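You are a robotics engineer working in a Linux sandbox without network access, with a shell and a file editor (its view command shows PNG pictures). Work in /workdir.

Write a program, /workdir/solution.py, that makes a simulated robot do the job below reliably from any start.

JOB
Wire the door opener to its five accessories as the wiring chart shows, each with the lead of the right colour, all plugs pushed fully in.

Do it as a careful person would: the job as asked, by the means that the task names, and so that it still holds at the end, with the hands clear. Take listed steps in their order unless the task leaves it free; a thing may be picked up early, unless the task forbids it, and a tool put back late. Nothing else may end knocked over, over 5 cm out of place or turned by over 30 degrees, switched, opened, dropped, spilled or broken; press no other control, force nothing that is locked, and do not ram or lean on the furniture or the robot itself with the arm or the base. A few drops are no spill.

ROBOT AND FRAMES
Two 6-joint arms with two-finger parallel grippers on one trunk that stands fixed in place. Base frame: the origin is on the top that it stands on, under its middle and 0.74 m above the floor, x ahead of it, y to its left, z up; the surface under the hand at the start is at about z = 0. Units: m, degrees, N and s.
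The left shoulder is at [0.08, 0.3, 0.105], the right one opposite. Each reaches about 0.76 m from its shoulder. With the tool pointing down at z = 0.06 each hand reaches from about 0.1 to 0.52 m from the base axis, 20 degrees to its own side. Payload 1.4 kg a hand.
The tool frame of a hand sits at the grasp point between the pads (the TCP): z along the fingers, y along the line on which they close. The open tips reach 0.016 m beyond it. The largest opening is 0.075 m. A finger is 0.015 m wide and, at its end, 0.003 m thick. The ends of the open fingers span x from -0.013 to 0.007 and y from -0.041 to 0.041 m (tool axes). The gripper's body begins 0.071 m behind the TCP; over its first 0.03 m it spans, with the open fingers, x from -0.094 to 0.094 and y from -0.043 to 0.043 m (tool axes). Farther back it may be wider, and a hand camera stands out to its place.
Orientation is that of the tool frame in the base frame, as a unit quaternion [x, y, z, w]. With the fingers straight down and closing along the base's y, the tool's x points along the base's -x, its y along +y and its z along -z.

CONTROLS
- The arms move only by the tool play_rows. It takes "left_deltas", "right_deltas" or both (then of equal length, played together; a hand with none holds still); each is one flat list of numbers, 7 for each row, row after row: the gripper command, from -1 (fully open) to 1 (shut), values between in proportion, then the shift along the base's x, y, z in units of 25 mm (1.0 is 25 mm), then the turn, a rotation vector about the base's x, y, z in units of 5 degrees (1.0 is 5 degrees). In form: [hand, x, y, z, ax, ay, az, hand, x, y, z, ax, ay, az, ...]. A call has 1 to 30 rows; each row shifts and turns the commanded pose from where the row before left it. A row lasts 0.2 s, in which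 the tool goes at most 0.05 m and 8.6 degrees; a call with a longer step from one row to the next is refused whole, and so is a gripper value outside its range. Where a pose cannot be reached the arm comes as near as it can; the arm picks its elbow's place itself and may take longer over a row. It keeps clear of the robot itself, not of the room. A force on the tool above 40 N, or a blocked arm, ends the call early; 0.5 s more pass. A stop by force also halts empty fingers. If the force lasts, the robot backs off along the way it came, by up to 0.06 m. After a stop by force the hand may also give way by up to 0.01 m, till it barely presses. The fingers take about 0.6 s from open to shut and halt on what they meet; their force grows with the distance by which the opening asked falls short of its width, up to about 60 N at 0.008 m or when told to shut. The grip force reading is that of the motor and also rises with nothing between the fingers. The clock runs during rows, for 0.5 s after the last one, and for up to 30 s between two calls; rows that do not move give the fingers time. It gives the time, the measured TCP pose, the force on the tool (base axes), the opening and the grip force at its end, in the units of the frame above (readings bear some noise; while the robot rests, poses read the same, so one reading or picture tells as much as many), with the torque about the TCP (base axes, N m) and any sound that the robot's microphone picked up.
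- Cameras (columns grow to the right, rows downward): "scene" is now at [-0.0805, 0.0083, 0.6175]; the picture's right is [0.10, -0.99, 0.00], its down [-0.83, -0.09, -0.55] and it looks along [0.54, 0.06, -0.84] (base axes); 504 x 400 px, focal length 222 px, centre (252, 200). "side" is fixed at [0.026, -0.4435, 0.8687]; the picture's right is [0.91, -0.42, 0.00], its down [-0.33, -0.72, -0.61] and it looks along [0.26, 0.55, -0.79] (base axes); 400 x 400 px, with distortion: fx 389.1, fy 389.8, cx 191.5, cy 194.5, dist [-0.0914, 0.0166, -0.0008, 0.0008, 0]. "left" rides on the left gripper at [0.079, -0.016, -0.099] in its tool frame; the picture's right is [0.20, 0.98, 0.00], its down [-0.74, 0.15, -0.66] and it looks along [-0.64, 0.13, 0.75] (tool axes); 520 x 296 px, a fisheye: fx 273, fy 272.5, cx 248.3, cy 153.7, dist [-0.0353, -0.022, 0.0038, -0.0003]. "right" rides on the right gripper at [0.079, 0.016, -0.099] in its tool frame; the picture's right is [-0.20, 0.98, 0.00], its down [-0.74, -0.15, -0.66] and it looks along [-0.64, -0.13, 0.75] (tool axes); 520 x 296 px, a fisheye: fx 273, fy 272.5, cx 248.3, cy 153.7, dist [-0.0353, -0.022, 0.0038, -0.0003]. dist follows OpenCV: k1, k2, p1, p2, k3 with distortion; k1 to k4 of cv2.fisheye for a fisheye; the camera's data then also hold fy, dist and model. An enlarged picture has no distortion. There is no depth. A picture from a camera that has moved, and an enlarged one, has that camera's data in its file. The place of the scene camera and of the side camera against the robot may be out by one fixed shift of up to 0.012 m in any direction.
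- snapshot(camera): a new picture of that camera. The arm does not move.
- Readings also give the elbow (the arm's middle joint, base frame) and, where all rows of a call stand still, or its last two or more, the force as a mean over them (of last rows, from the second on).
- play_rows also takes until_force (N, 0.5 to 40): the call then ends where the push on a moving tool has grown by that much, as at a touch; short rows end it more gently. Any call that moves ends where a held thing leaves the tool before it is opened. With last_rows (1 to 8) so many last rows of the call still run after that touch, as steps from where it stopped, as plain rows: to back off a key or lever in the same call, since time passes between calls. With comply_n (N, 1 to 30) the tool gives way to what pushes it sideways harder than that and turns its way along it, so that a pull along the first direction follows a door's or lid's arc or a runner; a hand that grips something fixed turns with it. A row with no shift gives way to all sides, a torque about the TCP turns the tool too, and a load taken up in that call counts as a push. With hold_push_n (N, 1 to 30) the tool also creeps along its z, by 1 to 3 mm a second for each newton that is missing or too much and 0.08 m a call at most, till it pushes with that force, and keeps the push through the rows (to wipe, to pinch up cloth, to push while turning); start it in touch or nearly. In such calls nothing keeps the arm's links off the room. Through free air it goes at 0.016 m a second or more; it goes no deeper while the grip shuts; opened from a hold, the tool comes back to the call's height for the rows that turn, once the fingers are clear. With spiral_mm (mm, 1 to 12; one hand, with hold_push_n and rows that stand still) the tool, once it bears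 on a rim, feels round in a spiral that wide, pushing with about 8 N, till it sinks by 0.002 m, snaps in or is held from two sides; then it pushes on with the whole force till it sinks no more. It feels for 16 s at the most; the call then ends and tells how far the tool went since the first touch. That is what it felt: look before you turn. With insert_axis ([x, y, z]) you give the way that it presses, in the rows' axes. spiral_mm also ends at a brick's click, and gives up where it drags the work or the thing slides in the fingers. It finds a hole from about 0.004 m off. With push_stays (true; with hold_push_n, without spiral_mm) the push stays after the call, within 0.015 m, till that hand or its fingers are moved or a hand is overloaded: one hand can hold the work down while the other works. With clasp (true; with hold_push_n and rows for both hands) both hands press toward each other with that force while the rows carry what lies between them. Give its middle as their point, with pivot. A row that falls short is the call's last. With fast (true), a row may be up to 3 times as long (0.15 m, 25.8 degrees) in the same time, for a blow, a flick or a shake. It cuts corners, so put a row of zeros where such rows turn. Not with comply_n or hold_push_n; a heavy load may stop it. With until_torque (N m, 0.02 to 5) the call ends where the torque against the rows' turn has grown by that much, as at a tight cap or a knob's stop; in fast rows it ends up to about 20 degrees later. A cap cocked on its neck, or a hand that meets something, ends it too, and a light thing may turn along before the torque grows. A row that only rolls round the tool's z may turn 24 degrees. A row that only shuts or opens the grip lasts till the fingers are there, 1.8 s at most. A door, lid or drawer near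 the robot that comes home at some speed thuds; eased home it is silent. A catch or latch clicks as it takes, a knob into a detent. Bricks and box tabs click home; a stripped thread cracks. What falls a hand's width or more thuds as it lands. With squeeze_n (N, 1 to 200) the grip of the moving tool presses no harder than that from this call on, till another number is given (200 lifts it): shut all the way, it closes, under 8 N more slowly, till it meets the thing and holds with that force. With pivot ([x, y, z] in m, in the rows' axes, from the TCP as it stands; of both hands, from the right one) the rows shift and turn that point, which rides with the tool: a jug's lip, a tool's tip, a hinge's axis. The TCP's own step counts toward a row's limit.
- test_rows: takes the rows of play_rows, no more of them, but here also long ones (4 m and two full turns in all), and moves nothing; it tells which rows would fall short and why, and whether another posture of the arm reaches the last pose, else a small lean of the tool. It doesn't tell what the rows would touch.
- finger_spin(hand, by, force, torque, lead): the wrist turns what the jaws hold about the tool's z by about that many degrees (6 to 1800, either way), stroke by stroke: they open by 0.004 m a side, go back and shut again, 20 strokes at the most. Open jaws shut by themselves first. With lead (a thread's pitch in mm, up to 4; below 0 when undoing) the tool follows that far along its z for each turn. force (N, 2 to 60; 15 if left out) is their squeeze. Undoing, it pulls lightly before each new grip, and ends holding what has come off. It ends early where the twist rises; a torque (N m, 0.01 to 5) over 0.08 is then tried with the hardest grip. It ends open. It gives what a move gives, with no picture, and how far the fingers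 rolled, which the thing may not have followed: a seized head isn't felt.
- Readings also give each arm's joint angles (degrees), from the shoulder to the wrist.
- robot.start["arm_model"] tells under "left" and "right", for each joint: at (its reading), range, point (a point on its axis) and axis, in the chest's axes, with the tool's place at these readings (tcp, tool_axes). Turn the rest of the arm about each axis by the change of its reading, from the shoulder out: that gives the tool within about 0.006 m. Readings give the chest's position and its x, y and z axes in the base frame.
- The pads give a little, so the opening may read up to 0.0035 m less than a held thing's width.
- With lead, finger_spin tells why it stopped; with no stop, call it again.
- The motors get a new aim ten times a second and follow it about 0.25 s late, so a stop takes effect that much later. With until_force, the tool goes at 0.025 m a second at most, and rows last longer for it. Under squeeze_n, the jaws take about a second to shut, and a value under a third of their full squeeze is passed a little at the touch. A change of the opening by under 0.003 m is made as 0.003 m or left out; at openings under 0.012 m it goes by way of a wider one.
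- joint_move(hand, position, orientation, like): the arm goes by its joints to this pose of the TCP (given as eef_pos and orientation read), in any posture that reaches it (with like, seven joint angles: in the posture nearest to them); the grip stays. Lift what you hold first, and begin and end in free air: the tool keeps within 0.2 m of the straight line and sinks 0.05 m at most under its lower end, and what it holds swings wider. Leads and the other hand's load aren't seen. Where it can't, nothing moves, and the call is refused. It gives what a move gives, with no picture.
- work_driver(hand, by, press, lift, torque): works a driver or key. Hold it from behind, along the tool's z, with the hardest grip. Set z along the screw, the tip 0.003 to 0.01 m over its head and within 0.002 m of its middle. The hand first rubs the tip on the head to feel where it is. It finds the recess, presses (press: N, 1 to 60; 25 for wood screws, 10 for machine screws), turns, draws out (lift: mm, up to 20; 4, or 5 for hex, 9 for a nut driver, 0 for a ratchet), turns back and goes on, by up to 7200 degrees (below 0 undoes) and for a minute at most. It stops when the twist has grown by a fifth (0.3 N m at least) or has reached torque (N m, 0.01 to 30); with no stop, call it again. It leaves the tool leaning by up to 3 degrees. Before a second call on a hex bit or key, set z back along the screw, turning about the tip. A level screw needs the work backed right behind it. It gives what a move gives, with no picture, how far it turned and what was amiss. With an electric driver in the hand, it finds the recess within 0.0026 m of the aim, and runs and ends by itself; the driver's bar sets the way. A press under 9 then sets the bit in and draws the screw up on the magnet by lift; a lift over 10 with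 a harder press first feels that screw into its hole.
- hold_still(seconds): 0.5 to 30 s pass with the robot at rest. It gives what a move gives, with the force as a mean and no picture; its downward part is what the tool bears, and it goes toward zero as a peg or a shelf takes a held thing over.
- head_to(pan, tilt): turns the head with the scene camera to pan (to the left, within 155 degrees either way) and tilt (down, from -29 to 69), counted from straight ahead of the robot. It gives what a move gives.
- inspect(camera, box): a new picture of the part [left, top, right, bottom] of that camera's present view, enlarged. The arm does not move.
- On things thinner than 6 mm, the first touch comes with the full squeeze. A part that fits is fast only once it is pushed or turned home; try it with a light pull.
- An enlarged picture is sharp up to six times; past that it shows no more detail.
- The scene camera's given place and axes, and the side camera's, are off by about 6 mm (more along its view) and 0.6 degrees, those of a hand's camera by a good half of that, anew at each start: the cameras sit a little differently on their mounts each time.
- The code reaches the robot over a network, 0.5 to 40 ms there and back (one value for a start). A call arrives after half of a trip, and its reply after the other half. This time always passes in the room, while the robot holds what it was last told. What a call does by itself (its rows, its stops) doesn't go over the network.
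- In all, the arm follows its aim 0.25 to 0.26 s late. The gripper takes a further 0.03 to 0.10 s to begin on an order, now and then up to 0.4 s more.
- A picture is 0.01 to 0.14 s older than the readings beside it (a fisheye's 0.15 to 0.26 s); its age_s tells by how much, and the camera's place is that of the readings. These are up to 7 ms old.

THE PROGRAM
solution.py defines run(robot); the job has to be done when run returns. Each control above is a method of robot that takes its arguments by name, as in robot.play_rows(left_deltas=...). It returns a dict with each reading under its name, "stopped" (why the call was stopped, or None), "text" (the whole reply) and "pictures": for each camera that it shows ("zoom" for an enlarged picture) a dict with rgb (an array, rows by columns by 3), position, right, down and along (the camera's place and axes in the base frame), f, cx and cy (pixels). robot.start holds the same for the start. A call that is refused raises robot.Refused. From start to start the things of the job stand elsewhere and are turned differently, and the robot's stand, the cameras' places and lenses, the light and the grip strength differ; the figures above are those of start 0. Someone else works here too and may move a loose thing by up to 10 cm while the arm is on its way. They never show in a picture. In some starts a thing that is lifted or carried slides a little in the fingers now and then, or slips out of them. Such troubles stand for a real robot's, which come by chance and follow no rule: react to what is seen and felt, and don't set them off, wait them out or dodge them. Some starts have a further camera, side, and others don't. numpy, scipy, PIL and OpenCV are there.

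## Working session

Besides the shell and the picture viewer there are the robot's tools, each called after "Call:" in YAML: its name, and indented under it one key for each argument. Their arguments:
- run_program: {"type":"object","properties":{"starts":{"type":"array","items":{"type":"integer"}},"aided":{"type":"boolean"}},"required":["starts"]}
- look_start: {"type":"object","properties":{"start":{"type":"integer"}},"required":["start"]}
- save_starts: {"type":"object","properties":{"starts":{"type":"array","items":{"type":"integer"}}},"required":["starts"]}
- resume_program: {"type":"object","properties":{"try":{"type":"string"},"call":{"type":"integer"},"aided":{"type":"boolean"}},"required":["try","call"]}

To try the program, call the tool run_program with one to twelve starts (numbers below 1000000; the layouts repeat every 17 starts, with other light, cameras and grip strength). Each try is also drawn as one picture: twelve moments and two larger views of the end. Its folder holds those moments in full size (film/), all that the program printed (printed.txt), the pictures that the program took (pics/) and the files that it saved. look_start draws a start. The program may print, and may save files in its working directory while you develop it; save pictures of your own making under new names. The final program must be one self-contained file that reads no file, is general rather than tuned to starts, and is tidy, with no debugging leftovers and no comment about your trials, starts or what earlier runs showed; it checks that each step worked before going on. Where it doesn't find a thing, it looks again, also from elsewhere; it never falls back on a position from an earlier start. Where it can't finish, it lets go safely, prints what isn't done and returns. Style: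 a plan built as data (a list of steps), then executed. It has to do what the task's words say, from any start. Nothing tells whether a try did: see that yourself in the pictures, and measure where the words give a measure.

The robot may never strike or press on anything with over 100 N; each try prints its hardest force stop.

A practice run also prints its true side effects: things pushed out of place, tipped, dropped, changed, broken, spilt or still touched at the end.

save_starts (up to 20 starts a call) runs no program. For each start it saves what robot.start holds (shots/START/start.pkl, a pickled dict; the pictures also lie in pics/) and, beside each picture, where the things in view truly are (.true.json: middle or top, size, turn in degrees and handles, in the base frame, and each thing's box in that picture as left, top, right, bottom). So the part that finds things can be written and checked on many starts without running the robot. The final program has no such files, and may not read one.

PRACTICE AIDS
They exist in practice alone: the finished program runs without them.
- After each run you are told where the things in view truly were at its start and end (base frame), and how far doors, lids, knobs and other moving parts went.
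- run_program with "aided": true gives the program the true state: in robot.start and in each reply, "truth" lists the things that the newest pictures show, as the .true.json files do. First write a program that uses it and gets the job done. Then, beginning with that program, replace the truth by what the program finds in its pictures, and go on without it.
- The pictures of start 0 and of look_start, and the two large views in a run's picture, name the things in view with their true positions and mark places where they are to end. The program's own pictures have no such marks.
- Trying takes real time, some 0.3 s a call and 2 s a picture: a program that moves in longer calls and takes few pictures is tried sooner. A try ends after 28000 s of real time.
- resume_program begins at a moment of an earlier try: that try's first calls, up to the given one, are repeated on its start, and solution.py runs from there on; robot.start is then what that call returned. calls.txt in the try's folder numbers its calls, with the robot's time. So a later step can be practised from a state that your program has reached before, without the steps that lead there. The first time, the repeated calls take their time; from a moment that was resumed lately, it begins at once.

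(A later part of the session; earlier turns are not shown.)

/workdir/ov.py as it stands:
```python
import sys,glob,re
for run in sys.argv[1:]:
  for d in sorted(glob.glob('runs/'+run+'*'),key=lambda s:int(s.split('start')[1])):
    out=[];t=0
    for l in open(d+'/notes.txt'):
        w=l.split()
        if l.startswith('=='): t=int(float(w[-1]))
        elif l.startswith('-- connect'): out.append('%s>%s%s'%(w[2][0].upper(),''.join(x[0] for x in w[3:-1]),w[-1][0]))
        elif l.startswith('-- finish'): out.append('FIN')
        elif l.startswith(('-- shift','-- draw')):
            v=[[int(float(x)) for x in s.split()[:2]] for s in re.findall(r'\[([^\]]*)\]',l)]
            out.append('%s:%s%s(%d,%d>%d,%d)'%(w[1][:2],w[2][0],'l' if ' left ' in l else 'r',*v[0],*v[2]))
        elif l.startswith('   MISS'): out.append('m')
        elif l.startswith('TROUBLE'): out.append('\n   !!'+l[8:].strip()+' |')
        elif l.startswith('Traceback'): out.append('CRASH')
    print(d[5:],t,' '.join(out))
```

```bash
cd /workdir && sed -n 288,590p src/f_job.py
```

```text
        if name not in ACCESSORIES:
            self.take_bearings(arm, socket)
        if name in self.sighted[arm]:
            return
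        guess = socket + self.offset(arm, socket)
        reach = 0.045 if name in ACCESSORIES else 0.026
        arm.fingers(0.05, 0)
        for stand in ([-0.075, 0, 0.035], [-0.09, 0.015, 0.05], [-0.09, -0.015, 0.03]):
            self.travel(arm, arm.solve(guess + axes @ stand, axes @ leaning(LEAN)))
            view = arm.look(guess, reach + 0.003)
            rings = find_rings(view, guess, axes, (-reach, reach), (-0.035, 0.035))
            fits = [fit_ring(view, point, axes, (0.005, 0.02, 0.08), 0.002) for _, point in rings[:3]]
            keep(view, "sight " + name)  #DBG
            note("sight", name, *[x for f in fits for x in ((f[0] - guess) * 1000, np.degrees(rotvec(f[1])), f[2])])  #DBG
            fits = [f for f in fits if f[2] > 0.78 and abs((f[0] - guess) @ axes[:, 1]) < reach - 0.008]
            if fits:
                self.sighted[arm][name] = Plug(*max(fits, key=lambda f: f[2])[:2])
                return
        raise Trouble(f"could not make out the socket of {name}")

    # ------------------------------------------------ taking and laying down

    def find(self, arm, colour, guess, reach):
        """The plug that the hand camera sees near this pose."""
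        view = arm.look(guess.centre, reach + 0.022)
        likeness, hidden = close_up_likeness(view, colour, arm.tint), covered(view, arm.finger_solids(), 0.001)
        score, centre, axes = search_plug(view, guess.centre, rot(UP * yaw_of(guess.axes[:, 0])), likeness, reach, hidden)
        fits = [fit_plug(view, centre, axes @ rot([roll, 0, 0]), plug_rate(colour, likeness),
                         [0.005] * 3 + [0.1, 0.07, 0.1], 0.002, hidden) for roll in deg([0, -18, 18])]
        *pose, match = fits[0] if fits[0][2] > 0.75 else max(fits, key=lambda fit: fit[2])
        keep(view, "find " + colour, guess=tuple(guess), tint=arm.tint, solids=arm.finger_solids())  #DBG
        note("find", score, (pose[0] - guess.centre) * 1000, pose[0] * 1000, np.degrees(rotvec(pose[1])), match)  #DBG
        if score < 0.3 or match < 0.5:
            raise Trouble(f"the {colour} plug is not where it was seen")
        return Plug(*pose)

    def track(self, arm, colour, plug):
        view = arm.look(plug.centre, 0.028)
        rate = plug_rate(colour, close_up_likeness(view, colour, arm.tint))
        hidden = covered(view, arm.finger_solids(), 0.001)
        *pose, match = fit_plug(view, *plug, rate, [0.003] * 3 + [0.04] * 3, 0.003, hidden)
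        keep(view, "track " + colour, guess=tuple(plug), tint=arm.tint, solids=arm.finger_solids())  #DBG
        note("track", (pose[0] - plug.centre) * 1000, np.degrees(rotvec(pose[1])), match)  #DBG
        return Plug(*pose) if match > 0.65 else self.find(arm, colour, plug, 0.012)

    def take(self, arm, colour, plug, grasp):
        """Home in on a plug with the hand camera, come at it from behind and grip it."""
        self.take_bearings(arm, plug.centre)
        plug = self.reckoned(arm, plug)
        arm.fingers(OPENING, 0)
        self.travel(arm, approach(arm, plug, grasp, HOVER))
        plug = self.find(arm, colour, plug, 0.027)
        behind = approach(arm, plug, grasp, POISED)
        if behind is None:
            raise Trouble(f"the {colour} plug lies out of reach")
        arm.fingers(NARROW if grasp.run_up else OPENING, 0)     # keeps other cables out on the way down
        arm.move(arm.between([arm.raised(behind, arm.forward(behind)[0][2] + 0.022)], 0.012))
        arm.move(arm.between([behind], 0.007), 0)
        arm.fingers(OPENING, 1)
        for attempt in range(7):
            plug = self.track(arm, colour, plug)
            error = (tool_pose(plug, grasp)[0] - arm.position) @ plug.axes
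            note("   error", error * 1000)  #DBG
            miss = np.abs(error / [0.0015, 0.003, 0.0015]).max()
            if miss < 1 + 0.2 * over(attempt - 2) or attempt == 6:
                break
            if abs(error[0]) > 0.008 or error[2] < -0.006:      # not there yet: line up first, and stay off the table
                error = error * [abs(error[1]) < 0.004, 1, 1] + [0, 0, 0.003 if abs(error[1]) < 0.004 else POISED]
            arm.shift(plug.axes @ error, tries=1)
        if miss > 3:
            raise Trouble(f"something keeps the hand from the {colour} plug")
        self.held = Held(arm, colour, plug)
        arm.fingers(0.0, 5)
        note("grip", arm.gap * 1000, self.held.centre * 1000, np.degrees(rotvec(leaning(LEAN) @ self.held.axes)), "err", error * 1000)  #DBG
        if not 0.0128 < arm.gap < 0.0155:
            raise Trouble(f"the grip on the {colour} plug is not clean")

    def lift(self):
        """Draw the held plug from under whatever lies over its pin, and raise it well clear of the devices."""
        held, bench = self.held, self.bench
        centre, axes = held.pose()
        seen = centre - self.offset(held.arm, centre)
        others = [lead for lead in bench.leads if lead.colour != held.colour]
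        pinned = bench.gap_to(others, seen + np.outer([0.012, 0.022], axes[:, 0])).min() < 0.012
        for draw in (0.035, 0.02, 0.0) if pinned else (0.004, 0.0):
            drawn = centre + UP * 0.003 - heading(yaw_of(axes[:, 0])) * draw
            away = bench.axes[:, 0] * over(bench.local(seen + drawn - centre)[0] + 0.065)
            poses = [Plug(drawn, axes), Plug(drawn - away + UP * 0.024, axes)]
            if held.way(poses):
                break
        held.haul(poses)

    def carry(self, goal):
        """Carry the held plug, over any cable that hangs in its way, to this pose (as its arm reckons)."""
        held, bench = self.held, self.bench
        start = held.pose()
        offset = self.offset(held.arm, start.centre)
        hanging = [lead for lead in bench.leads if lead.colour != held.colour and bench.standing & set(lead.sockets)]
        crosses = bench.gap_to(hanging, np.linspace(start.centre, goal.centre, 30) - offset).min() < 0.05
        for height in np.linspace(HIGH_CARRY, LOW_CARRY, 3) if crosses else [LOW_CARRY]:
            level = UP * max(height + offset[2], goal.centre[2])
            poses = [Plug(pose.centre * [1, 1, 0] + level, pose.axes) for pose in (start, goal)] + [goal]
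            if held.way(poses):
                break
        held.haul(poses)

    def let_go(self, arm):
        arm.fingers(RELEASE)
        self.held = None
        back = heading(yaw_of(arm.axes[:, 0])) * 0.02 - self.bench.axes[:, 0] * 0.005
        clear = arm.shifted(arm.q, back + UP * 0.015)
        if arm.margin(clear) < 0 or self.room(arm, clear) < min(self.room(arm, arm.q), 0.003):
            clear = arm.q
        arm.move(arm.between([clear, arm.raised(clear, arm.position[2] + 0.035)], 0.015), 0)

    def lay_down(self, place):
        """Carry the held plug to this place on the table and let it go."""
        arm, table = self.held.arm, self.held.source.centre[2]
        centre, axes = self.reckoned(arm, place)
        self.carry(Plug(centre * [1, 1, 0] + UP * min(table, centre[2] + 0.004), axes))
        self.let_go(arm)

    def draw_by_cable(self, arm, spot, grasp, way):
        """Pinch a cable where it lies on the table and draw it along this way."""
        self.take_bearings(arm, spot.centre)
        spot = self.reckoned(arm, Plug(spot.centre * [1, 1, 0], spot.axes))
        arm.fingers(OPENING, 0)
        self.travel(arm, approach(arm, spot, grasp, HOVER))
        arm.move(arm.between([approach(arm, spot, grasp, POISED)], 0.012))
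        for _ in range(4):      # down, until the table holds the fingertips up
            before = arm.position[2]
            arm.play([arm.aim + arm.shifted(arm.q, UP * -0.007) - arm.q], 2)
            note("   down", arm.position * 1000)  #DBG
            if before - arm.position[2] < 0.003:
                break
        arm.fingers(0.0, 5)
        caught = arm.gap > 0.0005
        note("cable grip", arm.gap * 1000, (tool_pose(spot, grasp)[0] - arm.position) * 1000)  #DBG
        if caught:
            arm.move(arm.line([(arm.position + UP * 0.008 + end, arm.axes) for end in (0, way)], step=0.012))
        self.let_go(arm)
        if not caught:
            raise Trouble("the fingers missed the cable")

    def put_back(self):
        """Lay a plug that is still in the hand back on the table; one that sticks in a socket stays."""
        held, bench = self.held, self.bench
        held.arm.relax()
        held.feel()
        centre, axes = held.pose()
        offset = self.offset(held.arm, centre)
        table = min(held.source.centre[2], HALF_WIDTH + offset[2] + 0.006)
        if centre[2] < table + 0.012:
            return
        away = bench.axes[:, 0] * over(bench.local(centre - offset)[0] + 0.06)
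        held.haul([Plug(centre - away, axes)], 0.008)
        if held.source.centre[2] < table + 0.01:
            with contextlib.suppress(Trouble):
                return self.carry(held.source)
        held.arm.relax()
        held.feel()
        centre, axes = held.pose()
        held.haul([Plug(centre * [1, 1, 0] + UP * table, axes)])

    def withdraw(self):
        """Lay down whatever is still held, and get the hands out of the way, as far as that can be done."""
        moves = [self.put_back, functools.partial(self.let_go, self.held.arm)] if self.held else []
        if self.bench.sockets:
            moves += [functools.partial(self.park, arm) for arm in self.arms for _ in range(2)]
        for move in moves:
            with contextlib.suppress(Trouble):
                move()

    # ------------------------------------------------ plugging in

    def bring_before(self, name):
        """Carry the held plug to where the socket's ring shows between the fingers."""
        held, arm = self.held, self.held.arm
        socket, axes = self.sighted[arm][name]
        tilt = np.clip(axes[2, 0] - held.source.axes[2, 0], deg(-2.5), deg(4.5))
        axes = axes @ rot([0, 0.6 * tilt, 0])       # the plug lay level, which tells the tilt better than a ring
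        self.sighted[arm][name] = Plug(socket, axes)
        final = arm.solve(*held.tool_for(Plug(socket - axes[:, 0] * TIP, axes)))
        if final is None:
            raise Trouble(f"cannot bring the plug square to {name}")
        position, tool, _ = arm.forward(arm.shifted(final, axes @ arm.peek, held.tip))
        self.carry(Plug(position + tool @ held.centre, tool @ held.axes))

    def enter(self, name):
        """Steer the held plug's pin into the socket's hole, by sight and by touch."""
        held, arm = self.held, self.held.arm
        socket, axes = self.sighted[arm][name]
        inward = axes[:, 0]

        def tip():
            return arm.position + arm.axes @ held.tip

        def go(place, tries=1):
            arm.shift(socket + axes @ place - tip(), held.tip, tries=tries)

        def look(search, depth_spread):
            view = arm.look([socket, held.pose().centre - inward * HALF_LENGTH], 0.015)
            keep(view, "aim " + name, tint=arm.tint)  #DBG
            held.check(view)
            hidden = held.hides(view)
            rings = find_rings(view, socket, axes, (-0.02, 0.02), (-0.02, 0.02), hidden) if search else []
            guess = rings[0][1] if rings else socket
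            centre, _, match = fit_ring(view, guess, axes, (0.003, depth_spread, 0.004), 0.0025, hidden)
            note("   ring", len(rings), (centre - socket) @ axes * 1000, match, "tip", (tip() - centre) @ axes * 1000, truth(held.colour))  #DBG
            return centre if match > (0.4 if search else 0.12) else None

        for aside in ((0, 0, 0), (-0.008, 0, -0.006), (-0.008, 0.007, -0.003), (-0.008, -0.007, -0.003)):
            if distance(tip(), socket + axes @ (arm.peek + aside)) > 0.006:
                go(arm.peek + aside)
            found = look(True, 0.003)
            if found is not None:
                break
        else:
            raise Trouble(f"lost sight of the socket of {name}")
        socket = found
        for nudge in NUDGES:
            aim = np.r_[0.0, nudge] * 0.001
            for stand_off in (0.013, 0.006):
                go(aim - [stand_off, 0, 0])
                found = look(False, 0.0005)
                socket = socket if found is None else found
                if np.linalg.norm(rotvec(axes.T @ held.pose().axes)) > deg(9):
                    raise Trouble(f"the {held.colour} plug has turned in the fingers")
            go(aim - [0.001, 0, 0], 2)
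            go(aim + [0.005, 0, 0])
            note("   touch", (tip() - socket) @ axes * 1000, np.degrees(rotvec(axes.T @ held.pose().axes)), truth(held.colour))  #DBG
            rest = arm.q.copy()
            for force in GENTLE:
                arm.push(rest, inward * force, held.tip)
            arm.relax()
            touch = tip()
            note("   pressed", (touch - socket) @ axes * 1000, truth(held.colour))  #DBG
            if arm.snapped or arm.holds_fast():
                return
            arm.shift(-inward * 0.01, held.tip, tries=1)
            if (touch - tip()) @ inward < 0.003:    # it will not come back, so it is in the hole after all
                note("   will not come back")  #DBG
                return
            # The pin met the face beside the hole, and that tells how far away the face really is.
            sight_line = socket - arm.position - arm.axes @ arm.camera_at
            beyond = np.clip((touch - socket) @ inward - 0.002, -0.006, 0.006)
            note("   MISS", beyond * 1000)  #DBG
            socket = socket + sight_line * beyond / (sight_line @ inward)
        raise Trouble(f"the pin did not find the hole of {name}")

    def press(self, name, pushes):
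        """Push the held plug into its socket, rocking it in case it is wedged, until it is heard to snap home."""
        held, arm = self.held, self.held.arm
        axes = self.sighted[arm][self.landmark(arm, self.bench.sockets[name])].axes
        if (held.pose().axes.T @ axes)[0, 0] < np.cos(deg(15)):
            raise Trouble(f"the {held.colour} plug hangs askew in {name}")
        tip = arm.position + arm.axes @ held.tip + self.bench.axes[:, 0] * 0.003
        for force, pitch, yaw in itertools.chain(itertools.takewhile(lambda _: not arm.snapped, pushes), [HOME]):
            tool = axes @ rot(deg([0, pitch, yaw])) @ held.axes.T
            rest = arm.inverse(tip - tool @ held.tip, tool, arm.q)
            if rest is not None:
                arm.push(rest, axes[:, 0] * force, held.tip)
                note("   push", force, np.array(arm.reply.get(arm.side + "_mean force", arm.force)), pitch, yaw, truth(held.colour))  #DBG
        arm.relax()
        return arm.snapped


# ---------------------------------------------------------------- the job

SLACK = 0.22                            # how far apart a lead's ends may be before the loose one is dragged
ARCH_MARGIN = 0.03                      # room for the fingers beside a hanging cable
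SPRING = deg(40)                        # how far its cable may turn a plug outward once it is let go
PLACES = np.array(list(itertools.product(np.arange(0.15, 0.37, 0.0125), np.arange(-0.5, 0.501, 0.0125), [HALF_WIDTH])))
DRAWS = (0.11, 0.085, 0.06, 0.04)
MOVES, ATTEMPTS, ROUNDS = 8, 4, 3

End = collections.namedtuple("End", "lead plug socket side mate mate_socket")   # side: 1 for the left end, else -1


class Job:
    """Decides which plug goes where, and in what order, so that no cable traps or drags another's plug."""

    def __init__(self, robot):
        self.bench = Bench(robot)
        self.hands = Hands(robot, self.bench)
        self.seated = set()         # sockets in which a plug has snapped home
        self.lead = None            # the lead whose turn it is
        self.later = []             # the leads that come after it, in their order
        self.up_to_date = False     # whether the head has looked since the hands last worked
        self.laid = collections.defaultdict(list)   # socket: where its plug has been laid down so far
        self.fumbled = collections.Counter()        # socket: how often its plug could not be handled
        self.pressed = collections.Counter()        # socket: how often its plug has been pressed in vain

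    def survey(self):
        self.bench.search(self.bench.read_chart, "a readable wiring chart")
        self.bench.search(self.bench.find_sockets, "all the sockets")
        note(self.bench.chart, *[x for n, p in self.bench.sockets.items() for x in (n, p * 1000)])  #DBG

    def look_over(self, leads):
        """Bring the picture of the table up to date; look from elsewhere if one of these leads doesn't show."""
        def attempt():
            if not self.up_to_date:
                self.bench.scan()
```

```bash
cd /workdir && cat src/e_bench.py src/z_dev.py mk.sh
```

```text
# ---------------------------------------------------------------- the bench, by the head camera

SOCKET_HEIGHT = 0.045
SEAT = HALF_LENGTH + 0.001              # how far a seated plug's centre stands out of its socket
CABLE_LENGTH = 0.32
LYING, HANGING = 0.004, 0.036           # the height of a loose cable, and of one plugged in at both ends
HEAD_POSES = [(0, 50), (20, 56), (-20, 56), (0, 42)]
DEVICE_TILES = [np.array([0.34, y, 0.0]) for y in (0.42, 0.14, -0.14, -0.42)]
TABLE_TILES = [tile - [0.045, 0, 0] for tile in DEVICE_TILES] + [np.array([0.1, y, 0.0]) for y in (0.14, -0.14)]
CORNER_TILES = [np.array([0.1, y, 0.0]) for y in (0.42, -0.42)]
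MAP_CORNER, MAP_PIXEL = np.array([0.0, -0.6, 0.0]), 0.002
MAP_GRID = MAP_CORNER + np.dstack(np.meshgrid(np.arange(260), np.arange(600), [0])) * MAP_PIXEL

Lead = collections.namedtuple("Lead", "colour sockets")     # the left socket comes first
Plug = collections.namedtuple("Plug", "centre axes")


def on_map(image, points):
    return sample(image, (points - MAP_CORNER)[..., :2] / MAP_PIXEL)


def bulge(span):
    """How far a cable bows out between plugs that are this far apart."""
    return np.sqrt(over(2 * (CABLE_LENGTH / np.pi) ** 2 - (span / 2) ** 2))


def courses(points, other):
    """Roughly how a cable would lie from a plug at each of these points towards its other plug."""
    angles = np.linspace(0, 0.85 * np.pi, 60)[:, None]
    chords = points[:, None] + (other - points)[:, None] * (1 - np.cos(angles)) / 2
    return chords - heading(0) * (HALF_LENGTH + BOOT + bulge(distance(points, other))[:, None, None] * np.sin(angles))


def pieces_of(mask):
    """The connected pieces of a mask, numbered from 1, without mere specks."""
    _, pieces, sizes, _ = cv2.connectedComponentsWithStats(np.uint8(mask))
    return np.float32(pieces * (sizes[pieces, cv2.CC_STAT_AREA] >= 10))


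def distinct(found, apart):
    """The best of (score, point, ...) findings that lie together."""
    found = sorted(found, key=lambda f: -f[0])
    return [f for i, f in enumerate(found) if all(distance(f[1], g[1]) > apart for g in found[:i])]


class Bench:
    """The chart, the row of devices with their sockets, and the leads on the table before them."""

    def __init__(self, robot):
        self.robot = robot
        self.head_poses = itertools.cycle(HEAD_POSES)
        self.whole = self.tint = self.origin = self.axes = self.span = None
        self.chart, self.leads, self.sockets = [], [], {}
        self.loose = {}                             # colour: its plugs on the table, from left to right
        self.gaps = {}                              # colour: a map of the distance to that lead
        self.pieces = {}                            # colour: a map of the pieces in which that lead shows
        self.above = {}                             # lead: the leads that it passes under
        self.standing, self.empty = set(), set()    # sockets that show their plug, or their bare ring

    def turn_head(self):
        """Look from the next of the head's poses."""
        pan, tilt = next(self.head_poses)
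        self.robot.head_to(pan=pan, tilt=tilt)
        self.whole = View(self.robot.snapshot(camera="scene")["pictures"]["scene"])
        table = np.array(list(itertools.product(np.linspace(0.15, 0.38, 20), np.linspace(-0.25, 0.25, 30), [0])))
        tint = np.median(sample(self.whole.image, self.whole.project(table)), 0)
        self.tint = tint / tint.mean()

    def look(self, point, half):
        whole = self.whole
        depth = (point - whole.position) @ whole.axes[:, 2]
        reach = whole.size / 2 * np.clip(2 * half * whole.focal[0] / depth / whole.size[0], 1 / 6, 1)
        uv = np.clip(whole.project(point), reach, whole.size - reach)
        box = [int(round(x)) for x in np.r_[uv - reach, uv + reach]]
        view = View(self.robot.inspect(camera="scene", box=box)["pictures"]["zoom"])
        keep(view, "scene")  #DBG
        return view

    def search(self, attempt, what):
        """Try to find something from each of the head's poses."""
        for _ in HEAD_POSES:
            if self.whole is not None and attempt():
                return
            self.turn_head()
        if not attempt():
            raise Trouble(f"could not find {what}")

    def read_chart(self):
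        numbers = chart_numbers(self.whole)
        if numbers is None:
            numbers = chart_numbers(self.look(CHART_FOOT + CHART_AXES[:, 2] * 0.18, 0.45))
        if numbers is not None:
            view = self.look(numbers.mean(0) - CHART_AXES[:, 1] * 0.16, 0.27)
            closer = chart_numbers(view)
            self.chart = read_chart(view, numbers if closer is None else closer, self.tint) or []
        return bool(self.chart)

    def find_sockets(self):
        """Find the opener's ports, numbered from the left, and name the other sockets by their labels."""
        rings = []
        for tile in DEVICE_TILES:
            view = self.look(tile, 0.21)
            origin = np.array([0.43, tile[1], SOCKET_HEIGHT])
            for score, point in find_rings(view, origin, np.eye(3), (-0.22, 0.22), (-0.09, 0.09)):
                uv = view.project(point)
                off_centre = abs(uv[0] / view.size[0] - 0.5)
                if score > 0.85 and off_centre < 0.42:
                    rings.append((score - 0.1 * off_centre, view.hit(uv, UP * SOCKET_HEIGHT), view))
        rings = distinct(rings, 0.008)
        points = np.array([ring[1] for ring in rings])
        run = evenly_spaced(points, PORTS, (0.036, 0.044))
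        if run is None:
            return False
        ports = sorted(points[run], key=lambda p: -p[1])
        self.origin = np.mean(ports, 0) * [1, 1, 0]
        self.axes = rot(UP * (yaw_of(ports[0] - ports[-1]) - np.pi / 2))
        others = [ring for i, ring in enumerate(rings) if i not in run and abs(self.local(ring[1])[0]) < 0.012]
        if len(others) < len(ACCESSORIES):
            return False
        scores = np.array([label_scores(view, point, self.axes) for _, point, view in others])
        chosen, names = linear_sum_assignment(scores, maximize=True)
        if scores[chosen, names].min() < 0.7:
            return False
        self.sockets = {f"port {n + 1}": point for n, point in enumerate(ports)}
        self.sockets.update({ACCESSORIES[n]: others[i][1] for i, n in zip(chosen, names)})
        along = [self.local(point)[1] for point in self.sockets.values()]
        self.span = (min(along) - 0.047, max(along) + 0.037)
        self.leads = [Lead(colour, tuple(sorted([f"port {port}", accessory], key=lambda n: -self.sockets[n][1])))
                      for port, colour, accessory in self.chart]
        return True

    def local(self, points):
        """Depth behind the devices' faces, place along their row, and height."""
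        return (points - self.origin) @ self.axes

    def seat(self, name):
        return self.sockets[name] - self.axes[:, 0] * SEAT

    def on_open_table(self, points, clear=0.005):
        depth, along, _ = np.moveaxis(self.local(points), -1, 0)
        at_devices = (depth > -clear) & (along > self.span[0] - 0.02) & (along < self.span[1] + 0.02)
        return ~at_devices & (np.abs(points[..., 1]) < 0.57) & (points[..., 0] > 0) & (points[..., 0] < 0.52)

    def scan(self):
        """Map the leads, and find which plugs lie loose and which stand in their sockets."""
        views = []
        for tiles in (TABLE_TILES, CORNER_TILES):
            views += [(self.look(tile, 0.21), tile) for tile in tiles]
            self.empty = {name for name in self.sockets if any(self.shows_ring(view, name) for view, _ in views)}
            for lead in self.leads:
                self.find_lead(lead, views)
            if all(self.accounted(lead) for lead in self.leads):
                break
        self.above = {lead: [other for other in self.others(lead) if self.lies_under(lead, other)]
                      for lead in self.leads}
        note("scan", *[f"{o.colour[0]}/{l.colour[0]}" for l in self.leads for o in self.above[l]], sorted(self.standing), *[x for c, P in self.loose.items() for x in ["|", c] + [y for p in P for y in (p.centre[:2] * 1000, int(np.degrees(yaw_of(p.axes[:, 0]))))]])  #DBG

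    def others(self, lead):
        return [other for other in self.leads if other is not lead]

    def accounted(self, lead):
        return len(self.loose[lead.colour]) + len(self.standing & set(lead.sockets)) == 2

    def shows_ring(self, view, name):
        socket = self.sockets[name]
        return view.inside(view.project(socket), 20) and any(
            score > 0.85 and distance(point, socket) < 0.01
            for score, point in find_rings(view, socket, self.axes, (-0.02, 0.02), (-0.02, 0.02)))

    def shows_plug(self, view, likeness, name):
        top = [[[x, y + aside, HALF_WIDTH] for x in (-0.006, 0, 0.006) for y in (-0.003, 0.003)]
               for aside in (-0.004, 0, 0.004)]
        uv = view.project(self.seat(name) + np.array(top) @ self.axes.T)
        return name not in self.empty and view.inside(uv, 12).all() and sample(likeness, uv).mean(1).max() > 0.4

    def find_lead(self, lead, views):
        views = [(view, view.pixels_per_m(tile)) for view, tile in views]
        maps = [colour_map(view, lead.colour, self.tint, scale) for view, scale in views]
        standing = {name for name in lead.sockets
                    if any(self.shows_plug(view, likeness, name) for (view, _), likeness in zip(views, maps))}
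        self.standing = self.standing - set(lead.sockets) | standing
        to_seat = np.min([np.ones(MAP_GRID.shape[:2])] + [distance(MAP_GRID, self.seat(n)) for n in standing], 0)
        heights = np.maximum(HANGING if len(standing) == 2 else LYING, SOCKET_HEIGHT * ramp(to_seat, 0.18, 0.07))
        eye = self.whole.position
        behind = eye + (MAP_GRID - eye * [1, 1, 0]) * (eye[2] / (eye[2] - heights))[..., None]
        levels = MAP_GRID + np.array([heights, np.full_like(heights, LYING)])[..., None] * UP
        (cable, flat), found = np.zeros(levels.shape[:-1], bool), []

        def lies_loose(point):
            raised = point + (eye - point) * SOCKET_HEIGHT / eye[2]
            return self.on_open_table(point) and all(distance(raised, self.seat(name)) > 0.02 for name in standing)

        for (view, scale), likeness in zip(views, maps):
            for mask, uv in zip((cable, flat), view.project(levels)):
                mask |= (sample(likeness, uv) > 0.4) & view.inside(uv)
            if len(standing) < 2:
                found += find_plugs(view, likeness, scale, lies_loose)
        plugs = [Plug(centre, axes) for _, centre, axes in distinct(found, 0.02)[:2 - len(standing)]]
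        leftward = np.cross(UP, sum((plug.axes[:, 0] for plug in plugs), 0.4 * heading(0)))
        self.loose[lead.colour] = sorted(plugs, key=lambda plug: -plug.centre @ leftward)
        self.pieces[lead.colour] = pieces_of(flat & self.on_open_table(MAP_GRID))
        bare = (pieces_of(cable & self.on_open_table(behind)) == 0) & (to_seat > SOCKET_HEIGHT + 0.002)
        self.gaps[lead.colour] = cv2.distanceTransform(np.uint8(bare), cv2.DIST_L2, 5) * MAP_PIXEL

    def gap_to(self, leads, points):
        """How far points are, seen from above, from the nearest of these leads."""
        return np.min([np.ones(points.shape[:-1])] + [on_map(self.gaps[lead.colour], points) for lead in leads], 0)

    def lies_under(self, lower, upper):
        """Whether one lead passes under another: then it shows in pieces that join up only by way of that one."""
        pieces, step = self.pieces[lower.colour], np.ones((3, 3))
        cover = cv2.dilate(self.pieces[upper.colour], step) > 0
        highest, lowest = pieces, np.where(pieces > 0, pieces, np.inf)
        for _ in range(14):
            highest = np.where(cover, cv2.dilate(highest, step), highest)
            lowest = np.where(cover, cv2.erode(lowest, step), lowest)
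        return bool(np.any(highest > lowest))

    def extent(self, lead):
        """The places of a lead's left and right sockets along the row."""
        return [self.local(self.sockets[name])[1] for name in lead.sockets]

    def apart(self, lead, other):
        """Whether two leads will hang side by side without crossing."""
        lefts, rights = zip(self.extent(lead), self.extent(other))
        return max(rights) > min(lefts)

    def under_arch(self, leads, points, margin):
        """Which points lie within the loops that these leads make once both their ends are plugged in."""
        depth, along, _ = np.moveaxis(self.local(points), -1, 0)
        inside = np.zeros(depth.shape, bool)
        for lead in leads:
            left, right = self.extent(lead)
            half = (left - right) / 2
            out = over(-depth - SEAT - HALF_LENGTH - BOOT) / (bulge(left - right) + margin)
            inside |= (np.abs(along - right - half) / (half + margin)) ** 2.5 + out ** 2.5 < 1
        return inside

    def trace(self, colour, plug):
        """Poses along the cable behind a loose plug, as far as it can be followed, hidden stretches aside."""
        yaw, point = yaw_of(plug.axes[:, 0]), plug.centre - plug.axes[:, 0] * HALF_LENGTH
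        turns, poses = deg(np.arange(-30, 31, 5)), []
        for _ in range(20):
            ways = np.array([heading(yaw + turn) for turn in turns])
            probes = point - ways[:, None] * np.array([[8], [12], [16], [20], [26], [34], [42], [50]]) / 1000
            gaps = np.minimum(on_map(self.gaps[colour], probes), 0.006).mean(1) + 0.0005 * np.abs(turns)
            if gaps.min() > 0.0056:
                break
            yaw, point = yaw + turns[gaps.argmin()], point - ways[gaps.argmin()] * 0.01
            if on_map(self.gaps[colour], point) < 0.003:
                poses.append(Plug(point, rot(UP * yaw)))
        return poses

import pickle, time
NOTES = []
VIEWS = []
def note(*a):
    NOTES.append(' '.join(np.array2string(x, precision=1, suppress_small=True, floatmode='fixed') if isinstance(x, np.ndarray) else ('%.2f' % x if isinstance(x, (float, np.floating)) else str(x)) for x in a))
def keep(view, tag='', **extra):
    note('  [view %d] %s' % (len(VIEWS), tag))
    VIEWS.append(dict(tag=tag, jpg=cv2.imencode('.jpg', np.uint8(view.image[:, :, ::-1]), [cv2.IMWRITE_JPEG_QUALITY, 97])[1], state={k: v for k, v in view.__dict__.items() if k != 'image'}, extra=extra))
def truth(colour):
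    T=[t for t in REC.last.get('truth',[]) if t['name']==colour+' plug' and t['centre'][2]>0.03]
    return ' '.join('%d,%d,%d/%d/%d'%(*np.round(np.array(t['centre'])*1000),t['yaw']+90,t['tilt']-90) for t in T)
class Recorder:
    def __init__(self, robot):
        self.last = robot.start; self.time = 0.0
        self.robot, self.calls, self.start, self.Refused = robot, [], robot.start, robot.Refused
    def __getattr__(self, name):
        def call(**k):
            r = getattr(self.robot, name)(**k)
            if name == 'test_rows':
                if 'would fall short' in r['text']: note('   refused', r['text'][r['text'].index('would fall short'):][:110])
                return r
            self.calls.append((name, k, {a: b for a, b in r.items() if a != 'pictures'}))
            self.last = r; self.time = r.get('time', self.time)
            if 'sound' in r.get('text', '') or 'heard' in r.get('text', ''):
                note('   SOUND', [l for l in r['text'].split('\n') if 'sound' in l or 'heard' in l])
            return r
        return call
_run = run
def run(robot):
    rec = Recorder(robot)
    global REC
    REC = rec
    try:
        _run(rec)
    except Exception:
        import traceback
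        note(traceback.format_exc()); print(traceback.format_exc()[-600:])
    finally:
        open('notes.txt', 'w').write('\n'.join(NOTES) + '\n')
        pickle.dump((robot.start, rec.calls, VIEWS), open('log.pkl', 'wb'))
#!/bin/bash
cd /workdir; cat src/[a-w]_*.py "$@" src/z_dev.py > solution.py; python3 -m py_compile solution.py
```

```bash
cd /workdir && cat src/b_arm.py; cat sc.py nv.py sv.py
```

```text
# ---------------------------------------------------------------- arms

JOINTS = [0, 1, 3, 4, 5, 6]
STIFFNESS = np.array([80.0, 80.0, 80.0, 10.0, 10.0, 10.0])    # N m / rad
FRICTION_LAG = deg([0.35, 0.9, 0.85, 0.62, 0.38, 0.43])        # how far a joint trails its aim
WRIST_TORQUE = 4.8                                             # N m that the wrist can bear
FULL_OPENING = 0.075
FINGERTIP = np.array([0.0058, 0.0, 0.016])                     # the fingers' ends, in the tool frame
FINGER = np.array([[[6, 0, 16], [4, 3, 16], [-13, 0, 8], [7, 0.7, -8], [-23, 0, -8], [4, 8, -8]],
                   [[7, 4, -50], [-48, 3, -50], [4, 28, -50], [7, 0.7, -8], [-23, 0, -8], [4, 8, -8]]]) / 1000
FOLDED = deg([-62, 156])                                       # shoulder and elbow, before the arm meets itself
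RAISED = deg([0, 15, 75, 65, 90, 0])
PARKED = deg([-85, 15, 75, 60, 90, 0])


class Trouble(Exception):
    """A step did not work out."""


class Arm:
    """One arm, steered joint by joint so that friction and sag can be made up for."""

    def __init__(self, robot, side):
        self.robot, self.side = robot, side
        start = robot.start
        model = start["arm_model"][side]
        chest = np.array(start["chest position"])
        self.zero = deg(np.array(model["at"])[JOINTS])
        self.limits = deg(np.array(model["range"])[JOINTS])
        self.points = np.array(model["point"])[JOINTS] + chest
        self.joint_axes = unit(np.array(model["axis"])[JOINTS])
        self.tcp0 = np.array(model["tcp"]) + chest
        self.axes0 = Rotation.from_matrix(np.array(model["tool_axes"]).T).as_matrix()
        self.lens = View(start["pictures"][side])
        self.camera_at = self.axes0.T @ (self.lens.position - self.tcp0)
        self.camera_axes = self.axes0.T @ self.lens.axes
        self.outward = 1.0 if side == "left" else -1.0
        self.peek = np.array([-0.026, -0.005 * self.outward, -0.004])   # a pin here leaves its socket in view
        self.tint = np.ones(3)
        self.grip = -1.0
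        self.snapped = False
        self.read(start)
        self.aim = self.q.copy()
        self.lag = np.array([-FRICTION_LAG, FRICTION_LAG])

    @property
    def parked(self):
        return np.abs(self.q - PARKED).max() < deg(8)

    def forward(self, q):
        """Tool position, tool axes and Jacobian at these joint angles."""
        turn, shift, axes, points = np.eye(3), np.zeros(3), [], []
        for point, axis, angle in zip(self.points, self.joint_axes, q - self.zero):
            axes.append(turn @ axis)
            points.append(turn @ point + shift)
            step = rot(axis * angle)
            shift = shift + turn @ (point - step @ point)
            turn = turn @ step
        tcp = turn @ self.tcp0 + shift
        axes = np.array(axes)
        return tcp, turn @ self.axes0, np.vstack([np.cross(axes, tcp - np.array(points)).T, axes.T])

    def inverse(self, position, axes, q):
        """Joint angles near q that give this pose, or None."""
        q = q.copy()
        for _ in range(40):
            p, r, jacobian = self.forward(q)
            error = np.r_[position - p, rotvec(axes @ r.T)]
            if np.abs(error).max() < 1e-6:
                return q
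            step = np.linalg.solve(jacobian.T @ jacobian + 1e-5 * np.eye(6), jacobian.T @ error)
            q += step * min(1.0, 0.35 / np.abs(step).max())
        return None

    def solve(self, position, axes):
        """A comfortable posture for this pose, or None."""
        wrist = position - 0.2 * axes[:, 2] - self.points[0]
        q = self.inverse(position, axes, np.r_[-self.outward * yaw_of(wrist), deg([10, 110, 40, 90, 0])])
        if q is None:
            return None
        q[5] = wrap(q[5])
        return q if self.margin(q) > deg(5) else None

    def margin(self, q):
        """The least angle by which a joint could still turn on."""
        return min((q - self.limits[:, 0]).min(), (self.limits[:, 1] - q).min(),
                   q[1] - FOLDED[0] + deg(5), FOLDED[1] + deg(5) - q[2], q[2] - deg(30))

    def raised(self, q, height):
        """The posture straight above this one. Near the arm's foot, and far out, the hand has to swing for it."""
        position, axes, _ = self.forward(q)
        rise = UP * over(height - position[2])
        options = (self.inverse(position + rise, rot(np.cross(UP, axes[:, 2]) * share) @ axes, q)
                   for share in (0, 0.35, 0.7, 1.0, 1.5))
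        options = itertools.chain(options, [self.shifted(q, rise)])
        return next((above for above in options if above is not None and self.margin(above) > deg(4)), q)

    def shifted(self, q, shift, point=np.zeros(3)):
        """Joint angles that shift a point of the tool while the slack wrist joints stay put."""
        q = q.copy()
        p, r, _ = self.forward(q)
        goal = p + r @ point + shift
        for _ in range(6):
            p, r, jacobian = self.forward(q)
            lever = jacobian[:3, :3] + np.cross(jacobian[3:, :3].T, r @ point).T
            q[:3] += np.linalg.solve(lever, goal - p - r @ point)
        return q

    def read(self, reply):
        q = deg(np.array(reply[self.side + "_joint angles"])[JOINTS])
        p, _, jacobian = self.forward(q)
        gain = jacobian[:3].T @ np.linalg.inv(jacobian[:3] @ jacobian[:3].T + 0.003 * np.eye(3))
        self.q = q + gain @ (np.array(reply[self.side + "_eef_pos"]) - p)
        self.position, self.axes, self.jacobian = self.forward(self.q)
        self.gap = reply[self.side + "_finger_gap"]
        self.snapped |= "snap" in reply.get("text", "")
        self.force = np.array(reply[self.side + "_ft_force"])  #DBG
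        self.reply = reply  #DBG

    def steps(self, aims):
        """The shifts and turns, in the units of the rows, that lead through these joint aims."""
        poses = [self.forward(q)[:2] for q in [self.aim, *aims]]
        return [np.r_[(p1 - p0) / 0.025, rotvec(r1 @ r0.T) / deg(5)] for (p0, r0), (p1, r1) in zip(poses, poses[1:])]

    def order(self, steps):
        return {self.side + "_deltas": [float(x) for step in steps for x in (self.grip, *step)]}

    def admits(self, path):
        """Whether the arm would get along this joint path without meeting itself. Nothing moves."""
        picked = np.array(path)[np.unique(np.linspace(0, len(path) - 1, 30).round().astype(int))]
        return "would fall short" not in self.robot.test_rows(**self.order(self.steps(picked)))["text"]

    def play(self, aims, still=1):
        """Run through these joint aims, one row each. False if the arm was stopped."""
        rows = []
        for step in self.steps(aims):
            parts = int(max(np.linalg.norm(step[:3]) / 1.9, np.linalg.norm(step[3:]) / 1.65)) + 1
            rows += [step / parts] * parts
        rows += [np.zeros(6)] * still
        for first in range(0, len(rows), 30):
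            reply = self.robot.play_rows(**self.order(rows[first:first + 30]))
            self.read(reply)
            if reply["stopped"] or "out of reach" in reply["text"]:
                note("STOP", self.side, reply["stopped"], self.position * 1000, self.force, "out of reach" in reply["text"])  #DBG
                self.aim = self.q.copy()
                return False
        if len(aims):
            self.aim = aims[-1].copy()
        return True

    def jump(self, q):
        """Go to a posture by an absolute order, so that the aim is known exactly from here on."""
        position, axes, _ = self.forward(q)
        like = np.insert(np.degrees(q), 2, 0.0)
        with contextlib.suppress(self.robot.Refused):
            self.read(self.robot.joint_move(hand=self.side, position=position.tolist(), like=like.tolist(),
                                            orientation=Rotation.from_matrix(axes).as_quat().tolist()))
            self.aim = q.copy()
            self.lag = np.array([-FRICTION_LAG, FRICTION_LAG])
            note("jump", np.degrees(self.q - q))  #DBG

    def follow(self, path, still=1):
        """Move along a path of joint angles, leading each joint by its friction lag."""
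        start, lead, anchor, aims = self.q.copy(), self.aim - self.q, self.q.copy(), []
        way = np.zeros(6, int)
        for q in path:
            moves = np.abs(q - anchor) > deg(0.04)
            way = np.where(moves, np.sign(q - anchor), way).astype(int)
            anchor = np.where(moves, q, anchor)
            lead = np.where(way > 0, self.lag[1], np.where(way < 0, self.lag[0], lead))
            aims.append(anchor + lead)
        if not self.play(aims, still):
            return False
        for joint in np.nonzero(way)[0]:
            end = int(way[joint] > 0)
            change = np.clip(self.aim[joint] - self.q[joint] - self.lag[end, joint], -deg(0.4), deg(0.4))
            self.lag[end, joint] += 0.7 * change
            if abs(self.q[joint] - start[joint]) > deg(2):
                self.lag[1 - end, joint] += 0.35 * change
        self.lag = np.clip(self.lag, [-3 * FRICTION_LAG, -FRICTION_LAG], [FRICTION_LAG, 3 * FRICTION_LAG])
        return True

    def between(self, postures, step):
        """Joint path through these postures, in rows of about `step` metres."""
        path = []
        for q0, q1 in zip([self.q] + postures, postures):
            (p0, r0, _), (p1, r1, _) = self.forward(q0), self.forward(q1)
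            turn = max(np.abs(q1 - q0).max(), np.linalg.norm(rotvec(r1 @ r0.T)))
            rows = int(max(np.linalg.norm(p1 - p0) / step, turn / deg(6))) + 1
            path += list(np.linspace(q0, q1, rows + 1)[1:])
        return path

    def move(self, path, still=2):
        within_limits = path is not None and min(map(self.margin, path)) > min(self.margin(self.q), 0) - deg(1)
        if not (within_limits and self.follow(path, still)):
            raise Trouble(f"the {self.side} arm could not make its move")

    def shift(self, shift, point=np.zeros(3), tolerance=0.0005, tries=3):
        """Shift a point of the tool by a small, exact amount."""
        goal = self.position + self.axes @ point + shift
        for _ in range(tries):
            self.move(self.between([self.shifted(self.q, shift, point)], 0.008), 1)
            shift = goal - self.position - self.axes @ point
            note("   shift left", shift * 1000)  #DBG
            if np.linalg.norm(shift) < tolerance:
                break

    def line(self, poses, q=None, step=0.03):
        """Joint path along straight lines through these poses, or None if out of reach."""
        q = self.q if q is None else q
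        p0, r0, _ = self.forward(q)
        path = []
        for p1, r1 in poses:
            turn = rotvec(r1 @ r0.T)
            rows = int(max(np.linalg.norm(p1 - p0) / step, np.linalg.norm(turn) / deg(7))) + 1
            for t in np.arange(1, rows + 1) / rows:
                q = self.inverse(p0 + (p1 - p0) * t, rot(turn * t) @ r0, q)
                if q is None or self.margin(q) < deg(2):
                    return None
                path.append(q)
            p0, r0 = p1, r1
        return path

    def push(self, rest, force, point):
        """Press a point of the tool with this force, by winding the soft joints up from the posture `rest`.

        Where the wrist would be overtaxed, a downward part takes the load off it."""
        _, axes, jacobian = self.forward(rest)
        lever = jacobian[:3] + np.cross(jacobian[3:].T, axes @ point).T
        excess = over(abs(lever[:, 3] @ force) - WRIST_TORQUE)
        force = force - UP * min(excess / abs(lever[2, 3]), 0.5 * np.linalg.norm(force))
        self.play(np.linspace(self.aim, rest + lever.T @ force / STIFFNESS, 4)[1:], 2)

    def holds_fast(self):
        """A light tug with the wrist: does what the fingers hold stay where it is?"""
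        before = self.q.copy()
        self.play([before + deg([0, 0, 0, 2.5, 0, 0])], 2)
        moved = self.q[3] - before[3]
        note("   tug", np.degrees(self.q - before))  #DBG
        self.play([before], 0)
        return moved < deg(1.3)

    def relax(self):
        """Stop pressing."""
        self.play(np.linspace(self.aim, self.q, 5)[1:], 1)
        self.play([self.q], 1)

    def fingers(self, gap, rows=3):
        """Ask for this opening; with no rows it is taken up during the next move."""
        self.grip = float(np.clip(1 - 2 * gap / FULL_OPENING, -1, 1))
        self.play([], rows)

    def finger_solids(self):
        return [self.position + (piece + [0, self.gap / 2, 0]) * [1, side, 1] @ self.axes.T
                for piece in FINGER for side in (-1, 1)]

    def look(self, points, half):
        """The hand camera's view of `half` metres around these points, in the arm's own reckoning."""
        lens, points = self.lens, np.atleast_2d(points)
        lens.position, lens.axes = self.position + self.axes @ self.camera_at, self.axes @ self.camera_axes
        uv = lens.project(points)
        reach = np.clip(np.ptp(uv, axis=0).max() / 2 + half * lens.pixels_per_m(points[0]), 44, 147)
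        uv = np.clip((uv.min(0) + uv.max(0)) / 2, reach, lens.size - reach)
        reply = self.robot.inspect(camera=self.side, box=[int(round(x)) for x in np.r_[uv - reach, uv + reach]])
        self.snapped |= "snap" in reply["text"]
        return View(reply["pictures"]["zoom"], lens.position, lens.axes)
# sc.py RUN [first last]: the scans of a run as top-down mosaics, one per scan, with the step that followed
import sys,pickle,re,numpy as np,cv2
import solution as S
from mont import mont
run='runs/'+sys.argv[1]
st,calls,views=pickle.load(open(run+'/log.pkl','rb'))
lines=open(run+'/notes.txt').read().split('\n')
scans=[];cur=[]
for i,l in enumerate(lines):
    m=re.match(r'\s*\[view (\d+)\] scene',l)
    if m: cur.append(int(m.group(1)))
    elif l.startswith('scan'):
        nxt=next((x for x in lines[i+1:] if x.startswith(('-- shift','-- draw','-- connect','-- finish','-- lift','scan'))),'')
        if not nxt.startswith('scan'): scans.append((cur[-8:] if len(cur)==8 else cur[-6:],nxt))
        cur=[]
a,b=(int(sys.argv[2]),int(sys.argv[3])) if len(sys.argv)>3 else (0,99)
px=0.002 if min(b,len(scans)-1)-a>5 else 0.00135
X,Y=np.meshgrid(np.arange(0.45,0.08,-px),np.arange(0.5,-0.5,-px),indexing='ij')
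P=np.dstack([X,Y,np.full_like(X,0.005)])
ims=[]
for n,(ks,nxt) in enumerate(scans):
    if not a<=n<=b: continue
    out=np.zeros(X.shape+(3,),np.uint8);best=np.full(X.shape,9.0)
    for k in ks:
        v=views[k];view=S.View.__new__(S.View);view.__dict__.update(v['state']);img=cv2.imdecode(v['jpg'],1)
        uv=view.project(P);d=np.abs(uv/view.size-0.5).max(-1);ok=(d<0.5)&(d<best)
        out[ok]=S.sample(img,uv)[ok];best[ok]=d[ok]
    nums=[[float(x) for x in g.split()] for g in re.findall(r'\[([-\d. ]+)\]',nxt)]
    to=lambda p:(int((0.5-p[1]/1000)/px),int((0.45-p[0]/1000)/px))
    if nxt.startswith('-- shift'): cv2.arrowedLine(out,to(nums[0]),to(nums[2]),(0,255,0),1,cv2.LINE_AA,0,0.1)
    if nxt.startswith('-- draw'): cv2.arrowedLine(out,to(nums[2]),to(np.add(nums[2],nums[3])),(255,255,0),1,cv2.LINE_AA,0,0.1)
    cv2.putText(out,'%d %s'%(n,re.sub(r'\[.*?\]','',nxt[3:])[:34]),(3,out.shape[0]-5),0,0.45,(0,255,255),1,cv2.LINE_AA)
    ims.append(out)
cv2.imwrite('v/a.png',mont(ims,3 if px==0.002 else 2));print(len(scans))
import sys,re
# nv.py RUN t0 t1 [-v]: notes between the steps starting at these times
run=sys.argv[1]; t0,t1=float(sys.argv[2]),float(sys.argv[3]); v='-v' in sys.argv
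t=0
for l in open('runs/'+run+'/notes.txt'):
    if l.startswith('=='): t=float(l.split()[-1])
    if t0<=t<=t1:
        if not v and (re.match(r'\s*(shift left|\[view \d+\] scene)',l)): continue
        print(l.rstrip()[:260])
import sys,pickle,re
from mont import *
run=sys.argv[1] if '/' in sys.argv[1] else 'runs/'+sys.argv[1]
st,calls,views=pickle.load(open(run+'/log.pkl','rb'))
sel=[]
for a in sys.argv[2:]:
    if re.fullmatch(r'\d+-\d+',a): x,y=map(int,a.split('-')); sel+=range(x,min(y+1,len(views)))
    elif a.isdigit(): sel.append(int(a))
    else: sel+=[i for i,v in enumerate(views) if a in v['tag']]
ims=[]
for k in sel:
    v=views[k]; i=cv2.imdecode(v['jpg'],1)
    for uv,ok,seen in v['state'].get('marks',[]):
        for p,o,s in zip(uv,ok,seen):
            if s and np.isfinite(p).all(): cv2.circle(i,tuple(np.round(p*8).astype(int)),10,(0,255,0) if o else (255,0,255),-1,cv2.LINE_AA,3)
    cv2.putText(i,f"{k} {v['tag']}",(5,20),0,0.6,(0,255,255),2); ims.append(i)
cols=min(len(ims),3 if len(ims)<=6 else 4 if len(ims)<=16 else 6)
M=mont(ims,cols); f=min(1,1600/M.shape[1])
cv2.imwrite('v/a.png',cv2.resize(M,None,fx=f,fy=f,interpolation=cv2.INTER_AREA)); print(len(views))
```

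```bash
cd /workdir && python3 ov.py 025; ls runs | tail -20
```

```text
025_start0 672 sh:yl(252,125>200,150) W>p1l W>BRl Y>p2l sh:yl(214,188>350,287) Y>BSl R>WBr R>p4r O>BBr O>p6r dr:pl(339,128>257,110) sh:pl(314,31>225,-125) P>p5l sh:pr(246,-139>250,-162) P>Kr
025_start8 1225 sh:yl(286,22>250,162) sh:pl(360,80>237,25) 
   !!83 the left arm could not make its move | sh:yl(229,132>212,137) 
   !!113 the yellow plug is not where it was seen | sh:yl(231,129>287,175) sh:pl(291,83>275,0) sh:wl(275,199>350,87) W>BRl W>p1l R>p4r 
   !!346 the right arm could not make its move | R>p4r 
   !!365 the right arm could not make its move | dr:rr(259,-147>218,-163) R>p4r R>WBr sh:pr(336,-9>212,-187) P>p5r 
   !!561 something keeps the hand from the purple plug | P>p5r 
   !!590 something keeps the hand from the purple plug | dr:pr(300,-18>187,-14) P>p5r 
   !!650 something keeps the hand from the purple plug | P>p5r 
   !!679 something keeps the hand from the purple plug | P>p5r 
   !!705 something keeps the hand from the purple plug | dr:pr(323,-49>210,-46) P>p5r 
   !!762 something keeps the hand from the purple plug | P>p5r P>Kr dr:yr(289,-111>258,-79) Y>p2l dr:yr(287,155>224,48) sh:yl(238,36>262,200) dr:yr(317,152>223,57) Y>BSl 
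   !!1102 something keeps the hand from the yellow plug | Y>BSl O>BBr m O>p6r
025_start11 677 sh:pr(312,-59>250,-200) R>WBr R>p4r P>p5r P>Kr Y>p2l Y>BSl FIN dr:wl(344,270>284,247) W>p1l W>BRl FIN O>BBr O>p6r
025_start13 866 sh:wl(278,252>350,150) sh:wl(249,342>350,237) 
   !!67 the left arm could not make its move | sh:wl(248,342>325,262) 
   !!83 the left arm could not make its move | dr:wl(249,342>223,307) W>BRl 
   !!129 the left arm could not make its move | W>BRl 
   !!149 the left arm could not make its move | W>BRl 
   !!166 the left arm could not make its move | dr:wl(232,288>207,251) W>BRl 
   !!209 the left arm could not make its move | W>BRl 
   !!229 the left arm could not make its move | W>BRl W>p1l sh:pr(349,-51>212,-100) R>WBr R>p4r O>BBr O>p6r P>p5r sh:pr(206,-126>237,-175) P>Kr dr:yl(369,93>227,102) dr:yl(257,92>212,90) Y>p2l sh:yl(213,148>287,237) Y>BSl FIN
019_start2
019_start3
020_start0
021_start0
022_start0
022_start2
022_start3
022_start4
023_start3
023_start4
023_start5
023_start6
024_start10
024_start7
024_start8
024_start9
025_start0
025_start11
025_start13
025_start8
```

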